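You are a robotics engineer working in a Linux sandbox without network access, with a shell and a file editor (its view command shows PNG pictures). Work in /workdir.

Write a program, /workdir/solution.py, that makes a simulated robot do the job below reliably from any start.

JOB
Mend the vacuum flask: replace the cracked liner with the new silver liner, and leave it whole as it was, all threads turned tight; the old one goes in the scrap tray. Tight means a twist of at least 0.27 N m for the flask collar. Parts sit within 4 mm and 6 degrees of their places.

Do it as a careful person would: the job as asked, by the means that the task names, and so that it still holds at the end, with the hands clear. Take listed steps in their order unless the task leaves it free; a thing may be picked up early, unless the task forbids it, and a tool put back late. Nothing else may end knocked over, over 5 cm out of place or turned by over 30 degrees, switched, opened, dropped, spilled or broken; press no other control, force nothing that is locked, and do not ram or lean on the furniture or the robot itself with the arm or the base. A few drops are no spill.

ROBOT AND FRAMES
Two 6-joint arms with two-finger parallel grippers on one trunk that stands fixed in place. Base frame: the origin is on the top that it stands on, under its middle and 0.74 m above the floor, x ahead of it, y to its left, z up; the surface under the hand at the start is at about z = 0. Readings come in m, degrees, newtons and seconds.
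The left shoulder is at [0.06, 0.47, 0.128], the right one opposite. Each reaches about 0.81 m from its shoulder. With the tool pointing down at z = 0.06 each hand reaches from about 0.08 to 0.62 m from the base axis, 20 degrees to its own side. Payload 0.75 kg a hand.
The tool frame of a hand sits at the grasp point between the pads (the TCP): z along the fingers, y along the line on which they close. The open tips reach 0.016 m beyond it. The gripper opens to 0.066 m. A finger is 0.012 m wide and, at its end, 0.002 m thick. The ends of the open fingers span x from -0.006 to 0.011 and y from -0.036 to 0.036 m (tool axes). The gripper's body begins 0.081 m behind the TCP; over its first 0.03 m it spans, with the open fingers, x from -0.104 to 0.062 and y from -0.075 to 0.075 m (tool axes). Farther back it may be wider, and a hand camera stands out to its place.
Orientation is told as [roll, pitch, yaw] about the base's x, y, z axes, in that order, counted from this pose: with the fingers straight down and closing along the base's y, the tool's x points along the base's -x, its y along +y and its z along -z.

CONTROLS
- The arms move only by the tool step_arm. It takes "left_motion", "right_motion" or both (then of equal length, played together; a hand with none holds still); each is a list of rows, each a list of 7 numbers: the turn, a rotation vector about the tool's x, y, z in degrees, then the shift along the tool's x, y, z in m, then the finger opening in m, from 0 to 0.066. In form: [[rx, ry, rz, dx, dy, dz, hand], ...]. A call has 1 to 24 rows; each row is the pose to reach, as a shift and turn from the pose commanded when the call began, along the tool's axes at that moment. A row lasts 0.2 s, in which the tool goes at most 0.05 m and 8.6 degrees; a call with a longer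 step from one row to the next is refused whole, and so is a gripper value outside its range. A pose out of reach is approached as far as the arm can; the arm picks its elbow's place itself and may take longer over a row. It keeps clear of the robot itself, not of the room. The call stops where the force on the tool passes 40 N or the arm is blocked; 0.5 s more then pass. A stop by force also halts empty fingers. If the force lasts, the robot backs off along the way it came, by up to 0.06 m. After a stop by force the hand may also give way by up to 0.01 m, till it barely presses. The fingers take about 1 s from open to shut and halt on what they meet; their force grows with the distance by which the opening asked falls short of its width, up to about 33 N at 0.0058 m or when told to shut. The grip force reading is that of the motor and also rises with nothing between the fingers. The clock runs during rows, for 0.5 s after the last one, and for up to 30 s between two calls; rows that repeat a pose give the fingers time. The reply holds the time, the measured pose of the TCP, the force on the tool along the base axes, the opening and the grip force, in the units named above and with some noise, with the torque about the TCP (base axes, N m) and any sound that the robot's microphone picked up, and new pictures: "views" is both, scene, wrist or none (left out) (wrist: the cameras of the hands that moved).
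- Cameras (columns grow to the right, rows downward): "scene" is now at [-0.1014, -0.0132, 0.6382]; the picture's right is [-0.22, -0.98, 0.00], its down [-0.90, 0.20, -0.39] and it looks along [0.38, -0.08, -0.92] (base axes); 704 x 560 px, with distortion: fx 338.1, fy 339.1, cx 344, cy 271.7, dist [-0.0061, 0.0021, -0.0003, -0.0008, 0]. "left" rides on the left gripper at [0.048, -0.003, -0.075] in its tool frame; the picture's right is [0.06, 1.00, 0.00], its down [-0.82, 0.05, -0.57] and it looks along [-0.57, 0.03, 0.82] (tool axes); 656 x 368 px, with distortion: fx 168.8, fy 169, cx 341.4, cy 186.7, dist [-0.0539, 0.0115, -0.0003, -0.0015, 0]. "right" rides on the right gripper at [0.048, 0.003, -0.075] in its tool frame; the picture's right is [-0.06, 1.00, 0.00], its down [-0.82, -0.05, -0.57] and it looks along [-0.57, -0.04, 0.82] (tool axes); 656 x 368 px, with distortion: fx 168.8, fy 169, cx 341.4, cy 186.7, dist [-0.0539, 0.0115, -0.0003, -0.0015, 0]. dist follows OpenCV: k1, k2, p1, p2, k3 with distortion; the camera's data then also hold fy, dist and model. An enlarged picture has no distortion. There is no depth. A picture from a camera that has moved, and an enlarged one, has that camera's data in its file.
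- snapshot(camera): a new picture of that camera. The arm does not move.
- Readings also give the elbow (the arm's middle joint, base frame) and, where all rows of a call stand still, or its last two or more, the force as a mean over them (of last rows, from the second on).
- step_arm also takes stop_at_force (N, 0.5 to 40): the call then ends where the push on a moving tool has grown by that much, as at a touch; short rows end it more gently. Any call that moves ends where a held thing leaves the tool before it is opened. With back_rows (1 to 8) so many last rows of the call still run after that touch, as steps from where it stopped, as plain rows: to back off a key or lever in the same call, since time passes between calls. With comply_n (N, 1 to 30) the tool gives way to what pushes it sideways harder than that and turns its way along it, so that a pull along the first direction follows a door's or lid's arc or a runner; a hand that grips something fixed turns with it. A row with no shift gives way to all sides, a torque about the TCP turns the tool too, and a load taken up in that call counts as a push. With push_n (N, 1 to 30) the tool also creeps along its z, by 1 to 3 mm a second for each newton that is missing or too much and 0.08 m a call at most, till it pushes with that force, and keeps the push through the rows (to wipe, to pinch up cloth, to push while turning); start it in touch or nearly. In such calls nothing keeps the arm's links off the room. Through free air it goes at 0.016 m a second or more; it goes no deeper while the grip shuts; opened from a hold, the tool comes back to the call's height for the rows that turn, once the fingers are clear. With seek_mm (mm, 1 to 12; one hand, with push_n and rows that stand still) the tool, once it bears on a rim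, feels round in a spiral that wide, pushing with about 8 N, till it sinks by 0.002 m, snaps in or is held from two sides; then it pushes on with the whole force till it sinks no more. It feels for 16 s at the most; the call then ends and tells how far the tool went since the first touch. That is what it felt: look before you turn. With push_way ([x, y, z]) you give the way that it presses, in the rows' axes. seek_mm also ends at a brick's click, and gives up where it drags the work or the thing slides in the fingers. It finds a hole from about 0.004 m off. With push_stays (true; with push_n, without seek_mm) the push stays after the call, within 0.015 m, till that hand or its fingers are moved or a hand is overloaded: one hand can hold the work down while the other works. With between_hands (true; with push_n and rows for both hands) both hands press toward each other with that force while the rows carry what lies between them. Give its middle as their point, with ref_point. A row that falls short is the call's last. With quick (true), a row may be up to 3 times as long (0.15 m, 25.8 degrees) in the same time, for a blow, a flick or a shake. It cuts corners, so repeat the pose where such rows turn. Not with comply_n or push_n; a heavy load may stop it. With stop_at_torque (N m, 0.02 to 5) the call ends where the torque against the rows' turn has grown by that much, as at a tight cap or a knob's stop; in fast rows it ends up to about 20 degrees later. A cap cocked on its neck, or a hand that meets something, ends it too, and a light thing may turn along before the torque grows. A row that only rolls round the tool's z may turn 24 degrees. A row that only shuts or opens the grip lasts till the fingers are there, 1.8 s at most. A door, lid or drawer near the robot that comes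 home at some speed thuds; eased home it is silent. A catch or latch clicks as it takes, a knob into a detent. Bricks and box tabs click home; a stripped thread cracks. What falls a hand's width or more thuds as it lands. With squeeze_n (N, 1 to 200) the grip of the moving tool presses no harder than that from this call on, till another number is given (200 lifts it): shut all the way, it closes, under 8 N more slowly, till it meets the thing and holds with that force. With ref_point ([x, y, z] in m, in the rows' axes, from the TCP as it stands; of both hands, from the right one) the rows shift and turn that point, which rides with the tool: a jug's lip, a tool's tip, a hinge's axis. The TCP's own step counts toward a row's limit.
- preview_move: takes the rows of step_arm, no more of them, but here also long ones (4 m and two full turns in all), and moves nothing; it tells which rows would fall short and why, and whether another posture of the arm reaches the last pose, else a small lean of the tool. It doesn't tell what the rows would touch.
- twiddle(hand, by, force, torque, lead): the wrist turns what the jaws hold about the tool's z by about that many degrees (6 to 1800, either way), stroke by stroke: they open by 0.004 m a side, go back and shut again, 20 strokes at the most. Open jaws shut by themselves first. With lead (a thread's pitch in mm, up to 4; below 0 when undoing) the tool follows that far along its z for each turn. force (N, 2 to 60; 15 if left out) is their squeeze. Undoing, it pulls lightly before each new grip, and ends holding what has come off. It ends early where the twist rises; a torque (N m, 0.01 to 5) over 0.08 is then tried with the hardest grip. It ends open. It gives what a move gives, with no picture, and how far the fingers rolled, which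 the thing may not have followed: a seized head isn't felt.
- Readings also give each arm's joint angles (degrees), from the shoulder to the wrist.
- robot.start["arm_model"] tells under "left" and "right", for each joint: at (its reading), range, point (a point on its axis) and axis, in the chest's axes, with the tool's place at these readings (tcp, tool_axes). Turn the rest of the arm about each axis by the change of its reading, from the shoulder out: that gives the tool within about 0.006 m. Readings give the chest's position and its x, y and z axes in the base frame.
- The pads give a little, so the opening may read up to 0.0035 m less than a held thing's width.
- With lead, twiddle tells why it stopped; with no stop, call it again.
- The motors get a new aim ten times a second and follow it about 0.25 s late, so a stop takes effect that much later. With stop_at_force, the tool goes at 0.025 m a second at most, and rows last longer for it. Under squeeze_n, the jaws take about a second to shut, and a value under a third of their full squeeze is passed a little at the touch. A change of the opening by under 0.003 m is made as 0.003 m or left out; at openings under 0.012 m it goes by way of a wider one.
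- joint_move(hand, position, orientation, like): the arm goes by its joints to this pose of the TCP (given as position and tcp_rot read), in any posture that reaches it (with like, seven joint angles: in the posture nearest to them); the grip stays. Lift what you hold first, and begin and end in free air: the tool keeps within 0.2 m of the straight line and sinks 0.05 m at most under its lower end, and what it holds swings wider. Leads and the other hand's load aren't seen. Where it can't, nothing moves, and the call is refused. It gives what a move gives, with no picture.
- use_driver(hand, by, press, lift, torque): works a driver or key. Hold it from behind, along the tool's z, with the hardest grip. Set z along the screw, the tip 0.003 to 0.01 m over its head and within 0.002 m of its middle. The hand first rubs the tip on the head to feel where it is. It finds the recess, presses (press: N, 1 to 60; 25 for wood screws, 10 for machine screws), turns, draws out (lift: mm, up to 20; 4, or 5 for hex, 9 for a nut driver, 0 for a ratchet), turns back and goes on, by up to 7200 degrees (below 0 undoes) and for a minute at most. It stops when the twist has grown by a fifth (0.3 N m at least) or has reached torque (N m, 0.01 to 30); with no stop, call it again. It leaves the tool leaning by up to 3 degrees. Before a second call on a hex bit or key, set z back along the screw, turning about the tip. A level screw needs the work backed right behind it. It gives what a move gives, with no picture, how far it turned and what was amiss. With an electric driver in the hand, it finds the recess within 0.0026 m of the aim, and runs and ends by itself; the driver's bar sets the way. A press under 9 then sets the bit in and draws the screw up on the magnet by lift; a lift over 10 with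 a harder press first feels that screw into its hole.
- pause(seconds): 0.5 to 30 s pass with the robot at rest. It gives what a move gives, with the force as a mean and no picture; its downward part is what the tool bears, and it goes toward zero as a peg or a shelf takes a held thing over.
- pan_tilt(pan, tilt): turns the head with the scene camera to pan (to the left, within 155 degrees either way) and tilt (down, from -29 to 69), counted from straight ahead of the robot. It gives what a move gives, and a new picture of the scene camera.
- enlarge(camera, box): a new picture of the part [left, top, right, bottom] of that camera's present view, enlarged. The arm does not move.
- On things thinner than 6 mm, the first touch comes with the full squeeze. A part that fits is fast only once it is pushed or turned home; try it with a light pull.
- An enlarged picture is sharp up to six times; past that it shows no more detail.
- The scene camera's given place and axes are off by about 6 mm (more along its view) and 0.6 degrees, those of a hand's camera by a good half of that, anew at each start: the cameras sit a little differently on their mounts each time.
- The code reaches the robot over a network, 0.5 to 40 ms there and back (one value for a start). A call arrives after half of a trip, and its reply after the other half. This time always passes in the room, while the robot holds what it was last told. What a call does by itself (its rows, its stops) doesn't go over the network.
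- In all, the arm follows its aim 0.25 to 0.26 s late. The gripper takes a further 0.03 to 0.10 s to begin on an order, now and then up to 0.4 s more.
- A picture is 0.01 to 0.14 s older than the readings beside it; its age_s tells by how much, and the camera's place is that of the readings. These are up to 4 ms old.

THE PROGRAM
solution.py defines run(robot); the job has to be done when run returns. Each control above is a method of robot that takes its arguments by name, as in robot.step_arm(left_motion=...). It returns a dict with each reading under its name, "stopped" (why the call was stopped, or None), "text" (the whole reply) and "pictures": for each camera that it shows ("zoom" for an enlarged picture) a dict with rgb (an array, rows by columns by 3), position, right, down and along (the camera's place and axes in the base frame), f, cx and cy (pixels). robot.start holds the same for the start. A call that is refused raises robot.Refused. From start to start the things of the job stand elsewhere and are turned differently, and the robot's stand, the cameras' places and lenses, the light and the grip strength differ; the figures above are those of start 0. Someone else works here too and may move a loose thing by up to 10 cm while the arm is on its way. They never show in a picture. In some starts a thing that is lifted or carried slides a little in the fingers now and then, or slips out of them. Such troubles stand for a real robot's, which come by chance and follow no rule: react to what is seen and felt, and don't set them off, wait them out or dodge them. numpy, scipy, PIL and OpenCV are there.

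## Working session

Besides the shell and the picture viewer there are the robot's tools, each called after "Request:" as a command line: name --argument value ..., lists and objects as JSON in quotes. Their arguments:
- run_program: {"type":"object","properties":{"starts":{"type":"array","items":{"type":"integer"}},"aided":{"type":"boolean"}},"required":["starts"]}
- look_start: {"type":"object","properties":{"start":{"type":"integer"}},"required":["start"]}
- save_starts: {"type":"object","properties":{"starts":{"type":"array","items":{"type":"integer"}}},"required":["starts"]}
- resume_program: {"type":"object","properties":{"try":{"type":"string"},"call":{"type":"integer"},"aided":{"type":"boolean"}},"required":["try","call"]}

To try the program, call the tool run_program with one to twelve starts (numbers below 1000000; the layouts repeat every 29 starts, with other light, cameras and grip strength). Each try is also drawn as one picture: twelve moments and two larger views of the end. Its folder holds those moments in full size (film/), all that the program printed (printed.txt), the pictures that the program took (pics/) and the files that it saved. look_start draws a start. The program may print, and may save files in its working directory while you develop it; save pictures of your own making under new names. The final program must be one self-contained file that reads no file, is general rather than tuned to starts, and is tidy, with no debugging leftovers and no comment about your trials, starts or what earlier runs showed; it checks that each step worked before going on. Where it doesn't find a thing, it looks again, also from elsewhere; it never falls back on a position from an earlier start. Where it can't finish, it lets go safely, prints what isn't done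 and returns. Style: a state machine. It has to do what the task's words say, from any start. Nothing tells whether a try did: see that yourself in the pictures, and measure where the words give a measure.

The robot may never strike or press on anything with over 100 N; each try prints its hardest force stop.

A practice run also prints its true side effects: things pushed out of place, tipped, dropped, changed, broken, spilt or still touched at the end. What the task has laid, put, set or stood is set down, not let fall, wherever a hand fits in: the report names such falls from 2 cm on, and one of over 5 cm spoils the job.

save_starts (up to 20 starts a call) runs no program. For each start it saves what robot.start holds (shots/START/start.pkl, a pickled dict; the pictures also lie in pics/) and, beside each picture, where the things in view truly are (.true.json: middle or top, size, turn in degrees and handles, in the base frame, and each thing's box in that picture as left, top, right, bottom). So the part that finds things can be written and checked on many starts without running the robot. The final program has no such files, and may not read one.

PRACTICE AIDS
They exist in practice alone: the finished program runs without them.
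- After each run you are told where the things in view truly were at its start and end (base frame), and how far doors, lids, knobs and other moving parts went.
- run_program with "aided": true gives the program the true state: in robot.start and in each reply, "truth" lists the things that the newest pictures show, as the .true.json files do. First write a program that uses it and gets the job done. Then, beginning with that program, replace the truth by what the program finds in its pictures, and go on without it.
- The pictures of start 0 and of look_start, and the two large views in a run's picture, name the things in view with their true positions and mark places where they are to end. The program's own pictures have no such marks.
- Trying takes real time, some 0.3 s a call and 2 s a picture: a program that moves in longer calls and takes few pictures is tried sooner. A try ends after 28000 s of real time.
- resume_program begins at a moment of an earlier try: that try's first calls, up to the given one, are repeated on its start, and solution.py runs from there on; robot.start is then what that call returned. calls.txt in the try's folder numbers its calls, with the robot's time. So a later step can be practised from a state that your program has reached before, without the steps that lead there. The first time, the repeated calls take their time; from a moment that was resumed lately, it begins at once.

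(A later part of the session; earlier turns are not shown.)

```bash
cd /workdir; cat src/00_head.py src/10_geometry.py; sed -n 1,200p src/20_vision.py
```

```text
"""Mend a vacuum flask: swap its cracked liner for the new one and build it up again.

One arm (the worker, on the side away from the scrap tray) handles the parts from above;
the other (the steadier) holds the casing by its handle.  The arms' readings are only
roughly true, so every grasp and every fit is aimed by matching the outlines of the round
parts in the pictures.  Lengths are in metres and angles in degrees.
"""
from collections import namedtuple
from contextlib import suppress
from copy import copy
from enum import Enum
from functools import lru_cache, partial

import cv2
import numpy as np
from scipy import ndimage
from scipy.optimize import least_squares
from scipy.spatial.transform import Rotation


# --------------------------------------------------------------------------------------
# Geometry
# --------------------------------------------------------------------------------------

UP = np.array([0.0, 0.0, 1.0])
FINGERS_DOWN = np.diag([-1.0, 1.0, -1.0])


def norm(v):
    return float(np.linalg.norm(v))


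def unit(v):
    v = np.asarray(v, float)
    return v / np.maximum(np.linalg.norm(v, axis=-1, keepdims=True), 1e-12)


def turn(rotvec):
    """Rotation matrix of a rotation vector in degrees."""
    return Rotation.from_rotvec(np.asarray(rotvec, float), degrees=True).as_matrix()


def rotvec_of(matrix):
    return Rotation.from_matrix(matrix).as_rotvec(degrees=True)


def wrap(angle):
    return (angle + 180.0) % 360.0 - 180.0


def bearing(v):
    return np.degrees(np.arctan2(v[..., 1], v[..., 0]))


def heading(angle):
    a = np.radians(angle)
    return np.stack([np.cos(a), np.sin(a), 0 * a], -1)


def at_height(p, z):
    return np.array([p[0], p[1], z], float)


def angle_between(a, b):
    return float(np.degrees(np.arctan2(norm(np.cross(a, b)), np.dot(a, b))))


def swing(a, b):
    """The shortest rotation that takes direction a to direction b."""
    return turn(unit(np.cross(a, b) + [1e-11, 0, 0]) * angle_between(a, b))


def about(axis, angles):
    """Rotation matrices about coordinate axis 1 (y) or 2 (z)."""
    i, j = (axis + 1) % 3, (axis + 2) % 3
    a = np.radians(angles)
    matrices = np.zeros(np.shape(a) + (3, 3))
    matrices[..., axis, axis] = 1
    matrices[..., i, i] = matrices[..., j, j] = np.cos(a)
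    matrices[..., j, i], matrices[..., i, j] = np.sin(a), -np.sin(a)
    return matrices


def tool_axes(yaw, lean=0.0):
    """Tool axes with the fingers leaning from straight down toward the bearing yaw."""
    return about(2, yaw) @ about(1, -lean) @ FINGERS_DOWN


def lattice(*axes):
    return np.stack(np.meshgrid(*axes, indexing="ij"), -1).reshape(-1, len(axes))


def least(costs):
    """The index of an array's lowest entry."""
    return np.unravel_index(np.argmin(costs), np.shape(costs))


class Pose(namedtuple("Pose", "foot axis")):
    """Place of a round part: the middle of its underside and the way its axis points."""

    def at(self, height):
        return self.foot + self.axis * height

    def raised(self, height):
        return Pose(self.at(height), self.axis)

    @property
    def tilt(self):
        return angle_between(self.axis, UP)


# --------------------------------------------------------------------------------------
# Pictures and the outlines of round parts
# --------------------------------------------------------------------------------------

# Ranges of log(red / green) and of log(blue / green), and the least brightness.
COLOURS = {
    "red": ((0.42, 4.0), (-0.38, 0.40), 22),
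    "cream": ((-0.12, 0.20), (-0.36, 0.0), 50),
    "cork": ((0.12, 0.42), (-0.65, -0.25), 28),
    "orange": ((0.42, 1.0), (-0.90, -0.36), 28),
    "tarnish": ((-0.08, 0.55), (-0.60, -0.12), 20),
}


def chroma(rgb):
    logs = np.log(rgb + 4.0)
    return np.stack([logs[..., 0] - logs[..., 1], logs[..., 2] - logs[..., 1]], -1)


class View:
    """A picture together with the camera that took it."""

    def __init__(self, picture):
        self.rgb = np.asarray(picture["rgb"], np.float32)
        self.height, self.width = self.rgb.shape[:2]
        self.origin = np.asarray(picture["position"], float)
        u, _, vt = np.linalg.svd(np.array([picture[k] for k in ("right", "down", "along")], float))
        self.axes = u @ vt
        self.f = np.array([picture["f"], picture.get("fy", picture["f"])], float)
        self.centre = np.array([picture["cx"], picture["cy"]], float)
        self.dist = np.asarray(picture.get("dist", np.zeros(5)), float)
        self.cast = np.zeros(2)
        self.grain = 1.3
        self.hidden = np.zeros((self.height, self.width), np.float32)
        self._made = {}

    def carried_to(self, position, axes):
        """The same picture with its camera's place counted from the frame that has this pose."""
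        view = copy(self)
        view.origin, view.axes = position + axes @ self.origin, self.axes @ axes.T
        return view

    def seen_from(self, position, axes):
        """The same picture with its camera's place given in the frame that has this pose."""
        return self.carried_to(-position @ axes, axes.T)

    def depth(self, points):
        return (np.asarray(points) - self.origin) @ self.axes[2]

    def project(self, points):
        c = (np.asarray(points) - self.origin) @ self.axes.T
        z = np.maximum(c[..., 2], 1e-3)
        x, y = c[..., 0] / z, c[..., 1] / z
        k1, k2, p1, p2, k3 = self.dist
        r2 = np.minimum(x * x + y * y, 9.0)
        radial = 1 + r2 * (k1 + r2 * (k2 + r2 * k3))
        xd = x * radial + 2 * p1 * x * y + p2 * (r2 + 2 * x * x)
        yd = y * radial + p1 * (r2 + 2 * y * y) + 2 * p2 * x * y
        return np.stack([xd, yd], -1) * self.f + self.centre

    def rays(self, pixels):
        pixels = np.asarray(pixels, float)
        flat = ((pixels - self.centre) / self.f).reshape(-1, 1, 2)
        flat = cv2.undistortPoints(flat, np.eye(3), self.dist).reshape(pixels.shape)
        return unit(np.concatenate([flat, np.ones(flat.shape[:-1] + (1,))], -1) @ self.axes)

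    def on_level(self, pixels, z):
        """Where the pixels' rays meet the level plane at height z."""
        rays = self.rays(pixels)
        return self.origin + rays * ((z - self.origin[2]) / np.minimum(rays[..., 2:], -1e-3))

    def shows(self, pixels, margin=0.0):
        u, v = pixels[..., 0], pixels[..., 1]
        inside = (u >= margin) & (v >= margin) & (u <= self.width - 1 - margin) & (v <= self.height - 1 - margin)
        return inside & (sample(self.hidden, pixels) < 0.5)

    def hide(self, points):
        """Leave out the part of the picture that a convex body with these corners covers."""
        pixels = np.clip(self.project(points), -5000, 5000).astype(np.int32)
        cv2.fillConvexPoly(self.hidden, cv2.convexHull(pixels), 1.0)

    def _once(self, key, make):
        if key not in self._made:
            self._made[key] = make()
        return self._made[key]

    def blurred(self, sigma):
        sigma = round(float(sigma), 1)
        return self._once(sigma, lambda: cv2.GaussianBlur(self.rgb, (0, 0), sigma))

    def sample(self, pixels, sigma=1.0):
        return sample(self.blurred(sigma), pixels)

    def colour_map(self, colour):
        return self._once(("colour", colour), lambda: self.likeness(self.blurred(1.0), colour).astype(np.float32))

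    def edge_map(self, sigma):
        """Thin edges as (cos, sin) of twice their direction, spread sigma pixels wide; faint ones count too."""
        def thin_edges():
            rgb = self.blurred(self.grain)
            layers = np.dstack([np.log(rgb.mean(-1) + 10), 0.8 * chroma(rgb + 6)])
            down, right = np.gradient(layers, axis=(0, 1))
            doubled = np.sum((right + 1j * down) ** 2, -1)
            slope = np.sqrt(np.abs(doubled)).astype(np.float32)
            way = np.dstack([np.cos(np.angle(doubled) / 2), np.sin(np.angle(doubled) / 2)])
            here = np.dstack(np.meshgrid(np.arange(self.width), np.arange(self.height)))
            crest = (slope >= sample(slope, here + way)) & (slope > sample(slope, here - way)) & (self.hidden == 0)
            doubled *= crest / (slope ** 2 + (2.5 * np.median(slope) + 0.002) ** 2)
            return np.dstack([doubled.real, doubled.imag]).astype(np.float32)

        return self._once(("edges", sigma), lambda: 2.5 * sigma * cv2.GaussianBlur(
            self._once("edges", thin_edges), (0, 0), sigma))

    def likeness(self, rgb, colour):
        """How well colours match a named one, from 0 to 1; the black gripper matches none."""
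        if colour is None:
            return np.ones(rgb.shape[:-1])
        reds, blues, least = COLOURS[colour]
        c = chroma(rgb) - self.cast
        miss = np.hypot(c[..., 0] - np.clip(c[..., 0], *reds), c[..., 1] - np.clip(c[..., 1], *blues))
        return np.clip((rgb.max(-1) / least - 0.7) / 0.5, 0, 1) * np.exp(-(miss / 0.08) ** 2)


def sample(image, pixels):
    """Bilinear look-up of an array of pixel positions of any shape."""
    flat = np.asarray(pixels, np.float32).reshape(-1, 2)
    padded = np.resize(flat, (len(flat) // 1024 + 1, 1024, 2))
    values = cv2.remap(image, padded, None, cv2.INTER_LINEAR, borderMode=cv2.BORDER_REPLICATE)
    return values.reshape((-1,) + image.shape[2:])[:len(flat)].reshape(np.shape(pixels)[:-1] + image.shape[2:])


class Shape:
    """A solid of revolution.

    Each piece is (colour, section), the section being a polygon of (radius, height) corners
    that runs anticlockwise.  A corner with a third number is an edge seen in pictures; the
    number is its weight where both of its faces show.  The sides of walls follow from the view.
    """
    CELL = 0.0004

    def __init__(self, *pieces):
        self.pieces = pieces
        self.corners = np.array([c[:2] for _, section in pieces for c in section])
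        self.radius, self.top = self.corners.max(0)
        self.bottom = self.corners[:, 1].min()
        grid = np.zeros((int((self.top - self.bottom) / self.CELL) + 5, int(self.radius / self.CELL) + 5), np.uint8)
        for _, section in pieces:
            polygon = (np.array([c[:2] for c in section]) - [0, self.bottom]) / self.CELL + [0, 2]
            cv2.fillPoly(grid, [np.round(polygon * 16).astype(np.int32)], 1, shift=4)
        self.solid = cv2.erode(grid, np.ones((3, 3), np.uint8)) > 0

    def raised(self, height):
        return Shape(*[(colour, [(c[0], c[1] + height, *c[2:]) for c in section]) for colour, section in self.pieces])

    def underhang(self, axis):
        """How far the solid reaches below its foot when its axis points this way."""
        return float(np.max(self.corners @ [norm(axis[:2]), -axis[2]]))

    def hides(self, points, eye):
        """Whether the solid lies between the points and the eye (all in its own frame)."""
        way = unit(eye - points)
        steps = np.concatenate([np.arange(0.001, 0.02, 0.0007), np.arange(0.02, 0.3, 0.0015)])
        trail = points[:, None] + way[:, None] * steps[:, None]
        col = np.round(np.hypot(trail[..., 0], trail[..., 1]) / self.CELL).astype(int)
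        row = np.round((trail[..., 2] - self.bottom) / self.CELL).astype(int) + 2
        rows, cols = self.solid.shape
        return self.solid[np.clip(row, 0, rows - 1), np.minimum(col, cols - 1)].any(1)

    def outline(self, eye, spacing):
        """Visible edge points with their tangents, outward ways, weights and colours."""
        found = []
        for colour, section in self.pieces:
            for i, corner in enumerate(section):
                before, here, after = (np.array(section[(i + k) % len(section)][:2]) for k in (-1, 0, 1))
                if len(corner) > 2:
                    found.append((*self._rim(before, here, after, eye, spacing, corner[2]), colour))
                if after[1] - here[1] > 0.002 and min(here[0], after[0]) > 0:
                    found.append((*self._sides(here, after, eye, spacing), colour))
        points, tangents, outward, weights = (np.concatenate([f[k] for f in found]) for k in range(4))
        colours = np.concatenate([[f[4]] * len(f[0]) for f in found])
        weights *= np.linalg.norm(np.cross(tangents, unit(eye - points)), axis=-1)
        keep = weights > 0
        keep[keep] = ~self.hides(points[keep] + outward[keep] * 0.0004, eye)
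        return points[keep], tangents[keep], outward[keep], weights[keep], colours[keep]

    @staticmethod
    def _rim(before, here, after, eye, spacing, crease):
        a = np.linspace(0, 2 * np.pi, max(16, int(2 * np.pi * here[0] / spacing)), endpoint=False)
        radial = np.stack([np.cos(a), np.sin(a), 0 * a], -1)
        points = radial * here[0] + UP * here[1]
        normals = [radial * d[1] - UP * d[0] for d in (unit(here - before), unit(after - here))]
        facing = [np.sum(n * (eye - points), -1) > 0 for n in normals]
        weights = np.where(facing[0] & facing[1], crease, 1.0) * (facing[0] | facing[1])
        return points, np.cross(UP, radial), unit(normals[0] + normals[1]), weights

    @staticmethod
    def _sides(low, high, eye, spacing):
        slope = unit(high - low)
        cosine = (low[0] + (eye[2] - low[1]) * slope[0] / slope[1]) / max(np.hypot(eye[0], eye[1]), 1e-6)
```

```bash
cd /workdir; sed -n 200,380p src/20_vision.py; cat dev/wrap.py; cat dev/res.sh dev/off.py
```

```text
        cosine = (low[0] + (eye[2] - low[1]) * slope[0] / slope[1]) / max(np.hypot(eye[0], eye[1]), 1e-6)
        count = max(1, int(norm(high - low) / spacing)) if abs(cosine) < 0.98 else 0
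        a = np.arctan2(eye[1], eye[0]) + np.repeat([-1, 1], count) * np.arccos(np.clip(cosine, -1, 1))
        radial = np.stack([np.cos(a), np.sin(a), 0 * a], -1)
        along = low + (high - low) * (np.tile(np.arange(count), 2)[:, None] + 0.5) / max(count, 1)
        return (radial * along[:, :1] + UP * along[:, 1:], radial * slope[0] + UP * slope[1],
                radial * slope[1] - UP * slope[0], np.ones(len(a)))


def envelope(shape, pose, margin):
    """Points round a shape, margin away from it."""
    ring = heading(np.arange(0, 360, 45)) @ swing(UP, pose.axis).T * (shape.radius + margin)
    return np.concatenate([ring + pose.at(shape.bottom - margin / 2), ring + pose.at(shape.top + margin / 2)])


Outline = namedtuple("Outline", "points pixels normals weights colours")
Fit = namedtuple("Fit", "pose support score")
SEEN, GLIMPSED = 0.5, 0.33
BLURS = (14.0, 10.0, 7.0, 5.0, 3.5, 2.4, 1.6)


def outline_in(view, shape, pose, blockers=(), spacing=0.002, whole=False):
    """A shape's outline in a view, less what other shapes hide and, unless whole, what is out of sight."""
    frame = swing(UP, pose.axis)
    points, tangents, outward, weights, colours = shape.outline((view.origin - pose.foot) @ frame, spacing)
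    points, tangents, outward = points @ frame.T + pose.foot, tangents @ frame.T, outward @ frame.T
    pixels = view.project(points)
    along = unit(view.project(points + tangents * 1e-4) - pixels)
    normals = along[:, ::-1] * [1, -1]
    normals *= np.where(np.sum(normals * (view.project(points + outward * 1e-4) - pixels), -1) < 0, -1, 1)[:, None]
    keep = (whole | view.shows(pixels, 4)) & (view.depth(points) > 0.02)
    for other, place in blockers:
        frame = swing(UP, place.axis)
        keep &= ~other.hides((points - outward * 0.001 - place.foot) @ frame, (view.origin - place.foot) @ frame)
    return Outline(points[keep], pixels[keep], normals[keep], weights[keep], colours[keep])


def edge_strength(view, inner, outer, colours):
    """How much a step from the inner to the outer colour looks like a part's edge."""
    step = np.log(inner + 10.0) - np.log(outer + 10.0)
    grey = step.mean(-1)
    contrast = np.sqrt(grey ** 2 + 2.0 * np.sum((step - grey[..., None]) ** 2, -1))
    strength = contrast / (contrast + 0.2)
    for colour in set(colours):
        rows = colours == colour
        strength[rows] *= view.likeness(inner[rows], colour)
    return strength


def agreement(view, line, pixels, sigma):
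    """How well an outline, moved to these pixels (one set or many), lies on edges of its own colour."""
    nx, ny = line.normals.T
    along = np.sum(sample(view.edge_map(sigma), pixels) * np.stack([nx * nx - ny * ny, 2 * nx * ny], -1), -1)
    along = np.clip(along, -0.3, 1.0) * view.shows(pixels)
    for colour in set(line.colours) - {None}:
        rows = line.colours == colour
        along[..., rows] *= sample(view.colour_map(colour), pixels[..., rows, :] - line.normals[rows] * (sigma + 2))
    return along @ line.weights / line.weights.sum()


def outline_slopes(view, line, pivot, frame):
    """Pixels that each outline point moves outward per metre along the frame's axes and per radian about its x, y."""
    moves = [np.broadcast_to(d, line.points.shape) for d in frame.T]
    moves += [np.cross(d, line.points - pivot) for d in frame.T[:2]]
    return np.stack([np.sum((view.project(line.points + m * 1e-4) - line.pixels) * line.normals, -1) / 1e-4
                     for m in moves], -1)


def moved(pose, pivot, frame, change):
    rotation = turn(np.degrees(frame[:, :2] @ change[3:]))
    return Pose(pivot + rotation @ (pose.foot - pivot) + frame @ change[:3], rotation @ pose.axis)


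def peaks_of(scores, count):
    """Flat indices of the highest local maxima of an array."""
    tops = np.flatnonzero(scores == ndimage.maximum_filter(scores, 3, mode="nearest"))
    return tops[np.argsort(-scores.flat[tops])[:count]]


def likely_poses(view, shape, guess, reach, rise, blockers):
    """The best matches among shifts of the guess, and the blur in pixels at which they were judged."""
    line = outline_in(view, shape, guess, blockers, spacing=shape.radius / 7)
    if len(line.points) < 8:
        return [], 0
    middle = line.points.mean(0)
    depth = view.depth(middle)
    sigma = min(BLURS, key=lambda blur: abs(np.log(blur * depth / view.f[0] / max(reach / 20, 0.0008))))
    step = 1.3 * sigma * depth / view.f[0]
    sideways, deep = (np.arange(-np.round(span / size), np.round(span / size) + 1) * size
                      for span, size in ((reach, step), (rise, 0.7 * step * depth / shape.radius)))
    shifts = np.stack(np.meshgrid(sideways, sideways, deep), -1)
    shifts = shifts @ swing(UP, unit(view.origin - middle)).T
    scores = np.array([agreement(view, line, view.project(line.points + row[..., None, :]), sigma) for row in shifts])
    return [Pose(guess.foot + shifts.reshape(-1, 3)[i], guess.axis) for i in peaks_of(scores, 10)], sigma


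def home_in(view, shape, pose, guess, leeway, sigma, blockers):
    """Improve a pose by random trials against ever sharper edges; gives it with its score."""
    frame, dice, score = swing(UP, guess.axis), np.random.default_rng(0), 0.0
    for blur in [b for b in BLURS if b <= sigma * 1.5]:
        line = outline_in(view, shape, pose, blockers, spacing=shape.radius / 10)
        if len(line.points) < 12:
            return 0.0, pose
        pivot = line.points.mean(0)
        slopes = outline_slopes(view, line, pivot, frame) / blur
        root = np.linalg.cholesky(np.linalg.inv(slopes.T @ slopes / len(slopes) + np.diag(4 / leeway ** 2)))
        strayed, change = straying(pose, guess, pivot, frame), np.zeros(5)
        for size in (1.0, 0.7, 0.4):
            trials = change + size * np.vstack([np.zeros(5), dice.normal(size=(90, 5))]) @ root.T
            points = (line.points + (trials[:, :3] @ frame.T)[:, None]
                      + np.cross((trials[:, 3:] @ frame.T[:2])[:, None], line.points - pivot))
            scores = (agreement(view, line, view.project(points), blur)
                      - 0.01 * np.sum(((strayed + trials) / leeway) ** 2, -1))
            change, score = trials[np.argmax(scores)], scores.max()
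        pose = moved(pose, pivot, frame, change)
    return score, pose


def straying(pose, guess, pivot, frame):
    height = np.dot(pivot - pose.foot, pose.axis)
    return np.concatenate([(pose.at(height) - guess.at(height)) @ frame, np.cross(guess.axis, pose.axis) @ frame[:, :2]])


def find_edges(view, line, span, blur):
    """For each outline point, the offset along its normal to the best edge, and its strength."""
    offsets = np.arange(-np.ceil(span) - 1, np.ceil(span) + 1.25, 0.5)
    along = line.normals[:, ::-1] * [1, -1]

    def strip(shift):
        pixels = line.pixels[:, None] + line.normals[:, None] * (offsets + shift)[:, None]
        return sum(view.sample(pixels + along[:, None] * s * blur, blur * 0.7) for s in (-1.5, 0, 1.5)) / 3

    slope = np.linalg.norm(strip(-0.75) - strip(0.75), axis=-1)
    peaks = (slope[:, 1:-1] >= slope[:, :-2]) & (slope[:, 1:-1] > slope[:, 2:])
    strength = edge_strength(view, strip(-2.2 * blur), strip(2.2 * blur), line.colours)[:, 1:-1]
    strength *= peaks * slope[:, 1:-1] / np.maximum(ndimage.maximum_filter1d(slope, int(8 * blur) | 1)[:, 1:-1], 1e-6)
    best = np.argmax(strength * np.exp(-0.5 * (offsets[1:-1] / span) ** 2), 1)
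    rows = np.arange(len(best))
    left, mid, right = (slope[rows, best + k] for k in range(3))
    nudge = np.clip(0.5 * (left - right) / np.minimum(left - 2 * mid + right, -1e-6), -0.5, 0.5)
    return offsets[best + 1] + 0.5 * nudge, strength[rows, best]


def fit_shape(view, shape, guess, reach=0.01, lean=3.0, rise=0.01, blockers=()):
    """Fit a shape's pose to a picture.

    The guess may be off by reach sideways, by about lean degrees in tilt and by about rise
    along its axis.  support tells which share of the outline found an edge.
    """
    leeway = np.array([reach, reach, rise, np.radians(lean), np.radians(lean)])
    starts, sigma = likely_poses(view, shape, guess, np.hypot(reach, rise), 1.5 * rise, blockers)
    frame = swing(UP, guess.axis)

    def best_of(poses, blur):
        return max((home_in(view, shape, start, guess, leeway, blur, blockers) for start in poses),
                   key=lambda found: found[0], default=(0.0, guess))

    score, pose = best_of(starts, sigma)
    tilts = [np.radians(lean) * heading(a)[:2] for a in range(0, 360, 60)] + [np.zeros(2)]
    score, pose = best_of([moved(pose, pose.at(shape.top), frame, np.r_[0, 0, 0, t]) for t in tilts], min(sigma, 3.5))
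    for window in (0.0015, 0.001, 0.0007, 0.0007):
        line = outline_in(view, shape, pose, blockers, spacing=min(0.002, shape.radius / 14))
        if score <= 0 or len(line.points) < 12:
            return Fit(guess, 0.0, 0.0)
        pivot = line.points.mean(0)
        scale = view.f[0] / view.depth(pivot)
        span = max(window * scale, 1.5)
        offsets, strength = find_edges(view, line, span, max(1.0, 0.00022 * scale))
        slopes = outline_slopes(view, line, pivot, frame)
        prior, change = np.diag(1 / leeway ** 2), np.zeros(5)
        for limit in (1.5, 1.0, 0.7, 0.5):
            near = np.maximum(1 - ((offsets - slopes @ change) / max(limit * span, 1.5)) ** 2, 0) ** 2
            weights = line.weights * strength * near / max(0.0006 * scale, 1.0) ** 2
            change = np.linalg.solve(slopes.T @ (slopes * weights[:, None]) + prior,
                                     slopes.T @ (weights * offsets) - prior @ straying(pose, guess, pivot, frame))
        pose = moved(pose, pivot, frame, change)
    return Fit(pose, float(np.sum(line.weights * (strength > 0.25) * (near > 0.2)) / line.weights.sum()), float(score))


# ======================= development wrapper (never in the final file) =======================
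import pickle, time, traceback
np.set_printoptions(precision=1, suppress=True, linewidth=200)
_LOG = open("log.txt", "w")
_S = {"n": 0, "pic": 0, "t": 0.0, "truth": None, "reply": None}
def log(*a):
    print(f"[{_S['n']} t={_S['t']:.0f}]", *a, file=_LOG, flush=True)
def mm(v): return np.array(v) * 1000
_call = Rig.call
def _logged(self, control, **k):
    try:
        r = _call(self, control, **k)
    except Trouble as e:
        log("REFUSED", control, e); raise
    _S["n"] += 1; _S["t"] = r.get("time_s", _S["t"]); _S["reply"] = r
    if r.get("truth"): _S["truth"] = r["truth"]
    h = k.get("hand") or next((s for s in ("left", "right") if s + "_motion" in k), None)
    if h:
        rows = k.get(h + "_motion") or [[0] * 7]
        extra = " | ".join(x for x in r["text"].split("\n") if not x.startswith(("left_", "right_", "chest", "head", "time_s")) and "joints allow" not in x)
        log(f"  {h[0].upper()} {len(rows)}r p={mm(r[h+'_position'])} q={np.delete(r[h+'_joint angles'],2)} F={r[h+'_ft_force']} Mz={r[h+'_moment'][2]} gap={r[h+'_finger_gap']*1000:.1f}/{r[h+'_gripper_force']:.0f}",
            {a: b for a, b in k.items() if not a.endswith("_motion")} or "", r["stopped"] or "", extra[:160])
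    return r
Rig.call = _logged
_fit = fit_shape
def fit_shape(view, shape, guess, *a, **k):
    if len(a) > 3: a, k = a[:3], dict(blockers=a[3])
    f = _fit(view, shape, guess, *a, **k)
    _S["pic"] += 1
    hgt = shape.top
    log(f"  fit#{_S['pic']} {'+'.join(str(c) for c, _ in shape.pieces)} top={mm(f.pose.at(hgt))} d={mm(f.pose.at(hgt)-guess.at(hgt))} ax={np.degrees(f.pose.axis[:2])} sup={f.support:.2f} sc={f.score:.2f}")
    im = np.clip(view.rgb * 1.3, 0, 255).astype(np.uint8)
    line = outline_in(view, shape, f.pose, k.get("blockers", ()))
    for p in line.pixels: cv2.circle(im, tuple(np.round(p * 16).astype(int)), 14, (0, 255, 255), -1, cv2.LINE_AA, 4)
    cv2.putText(im, f"#{_S['pic']} {f.support:.2f}", (5, 25), 0, 0.8, (255, 255, 0), 2)
    cv2.imwrite(f"fit{_S['pic']:03d}.jpg", im[..., ::-1])
    state = {a: b for a, b in view.__dict__.items() if a not in ("_made", "rgb", "hidden")}
    state["jpg"] = cv2.imencode(".jpg", view.rgb.astype(np.uint8), [cv2.IMWRITE_JPEG_QUALITY, 97])[1]
    state["mask"] = cv2.imencode(".png", view.hidden.astype(np.uint8))[1]
    pickle.dump(dict(view=state, pieces=shape.pieces, guess=tuple(guess), a=a, k={x: y for x, y in k.items() if x != "blockers"},
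                     blockers=[(s.pieces, tuple(p)) for s, p in k.get("blockers", ())], fit=(tuple(f.pose), f.support)), open(f"fit{_S['pic']:03d}.pkl", "wb"))
    return f
_STEPS = []
def _state(name):
    f = getattr(Job, name)
    def g(self, *a):
        log(f"== {name.upper()} inside={[p.name for p in self.room.inside]}" + (f" station={mm(self.station.foot)} {self.station.handle:.0f}" if self.station and name == "bring_flask" else ""))
        if name != "next_step":
            try: _snapshot(self, name)
            except Exception as e: log("nosnap", e)
        try:
            return f(self, *a)
        except Trouble as e:
            log("!! TROUBLE", e); raise
    setattr(Job, name, g)
_PARTS = {n: globals()[n] for n in 'CASING OLD_LINER NEW_LINER SEAL SEAL_ACROSS COLLAR CORK CUP FLASK'.split()}
def _snapshot(job, name):
    import gzip
    class P(pickle.Pickler):
        def persistent_id(self, o):
            if o is job.rig.robot: return ("robot",)
            if o is job.rig.readings: return ("readings", {k: v for k, v in o.items() if k not in ("pictures", "truth")})
            if isinstance(o, Part): return ("part", next(n for n, p in _PARTS.items() if p is o))
            if isinstance(o, partial) or type(o).__name__ == "method": return ("empty",)
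            if isinstance(o, State): return ("state", o.name)
            if isinstance(o, type) and globals().get(o.__name__) is o and o.__module__ == Job.__module__: return ("class", o.__name__)
            if isinstance(o, np.ndarray) and o.size > 100000 and o.dtype == np.float32: return ("half", o.astype(np.float16))
            if isinstance(o, dict) and o and all(isinstance(v, np.ndarray) and v.size > 100000 for v in o.values()): return ("empty",)
    with gzip.open(f"job{_S['n']:04d}.pkl", "wb", compresslevel=1) as f:
        P(f).dump((job, name, _S["n"], _S["pic"]))
def _restore(path, robot):
    import gzip
    class U(pickle.Unpickler):
        def persistent_load(self, i):
            return {"robot": lambda: robot, "readings": lambda: i[1], "part": lambda: _PARTS[i[1]], "state": lambda: State[i[1]],
                    "class": lambda: globals()[i[1]], "half": lambda: i[1].astype(np.float32), "empty": dict}[i[0]]()
    job, name, _S["n"], _S["pic"] = U(gzip.open(path)).load()
    return job, name
RESUME, PROBE = None, None
for _n in State:
    if _n is not State.DONE: _state(_n.name.lower())
def _note(cls, name, fmt):
    f = getattr(cls, name)
    def g(self, *a, **k):
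        r = f(self, *a, **k)
        log(f" > {name}", fmt(self, a, r)); return r
    setattr(cls, name, g)
_note(Arm, "calibrate", lambda s, a, r: f"{r:.2f} {s.link.offsets}")
_note(Arm, "feel", lambda s, a, r: f"short {r*1000:.1f} off {mm(s.position - a[0])}")
_note(Hand, "check_hold", lambda s, a, r: f"{s.part.name} touch@{mm(s.hold.at(s.part.touch))} tilt {np.degrees(s.hold.axis[:2])}")
_note(Hand, "lower", lambda s, a, r: f"short {r*1000:.1f} target {mm(a[0].foot)}")
_note(Job, "find_flask", lambda s, a, r: f"{r} {mm(s.room.flask.foot) if s.room.flask else None} {s.room.handle}")
_note(Job, "find_part", lambda s, a, r: f"{a[1].name} {r} {mm(s.room.loose[a[1]].foot) if a[1] in s.room.loose else None}")
_note(Job, "grip_collar", lambda s, a, r: f"height {r*1000:.1f}")
_fh = find_handle
def find_handle(*a):
    r = _fh(*a); log("  handle %.0f q=%.2f" % r); return r
_run = run
def run(robot):
    t0 = time.process_time()
    try:
        if RESUME:
            job, name = _restore(RESUME, robot)
            PROBE(job) if PROBE else job.run(State[name.upper()])
        else: _run(robot)
    except Exception: log(traceback.format_exc()); print("EXC", traceback.format_exc()[-300:])
    log("cpu", round(time.process_time() - t0))
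_note(Arm, "twist_against", lambda s, a, r: f"peak {r:.2f}")
_slide = Arm.slide
def _sl(self, position, axes=None, within=0.002, pace=0.5):
    n = _S["n"]
    _slide(self, position, axes, within, pace)
    if within < 0.0015: log(f" > slide n={_S['n'] - n} within={within*1000:.1f} off {mm(self.position - position)} sag {self.sag[:3].round(2).tolist()} play {self.play.round(2).tolist()}")
Arm.slide = _sl
#!/bin/bash
# res.sh RUN CALL [probe.py] : build a dev solution that resumes from that snapshot
cd /workdir; printf 'RESUME = "/workdir/runs/%s/job%04d.pkl"\n' $1 $2 > dev/_res.py; dev/build.sh dev dev/_res.py $3
# exec it: loadjob(run, call) -> Job restored offline
import os; os.chdir('/tmp')
import subprocess
_src=''.join(open('/workdir/src/'+f).read() for f in sorted(os.listdir('/workdir/src')))+open('/workdir/dev/wrap.py').read()
exec(compile(_src,'sol','exec'))
os.chdir('/workdir')
def loadjob(run,call):
    class R: Refused=RuntimeError
    return _restore(f'/workdir/runs/{run}/job{call:04d}.pkl',R())[0]
```

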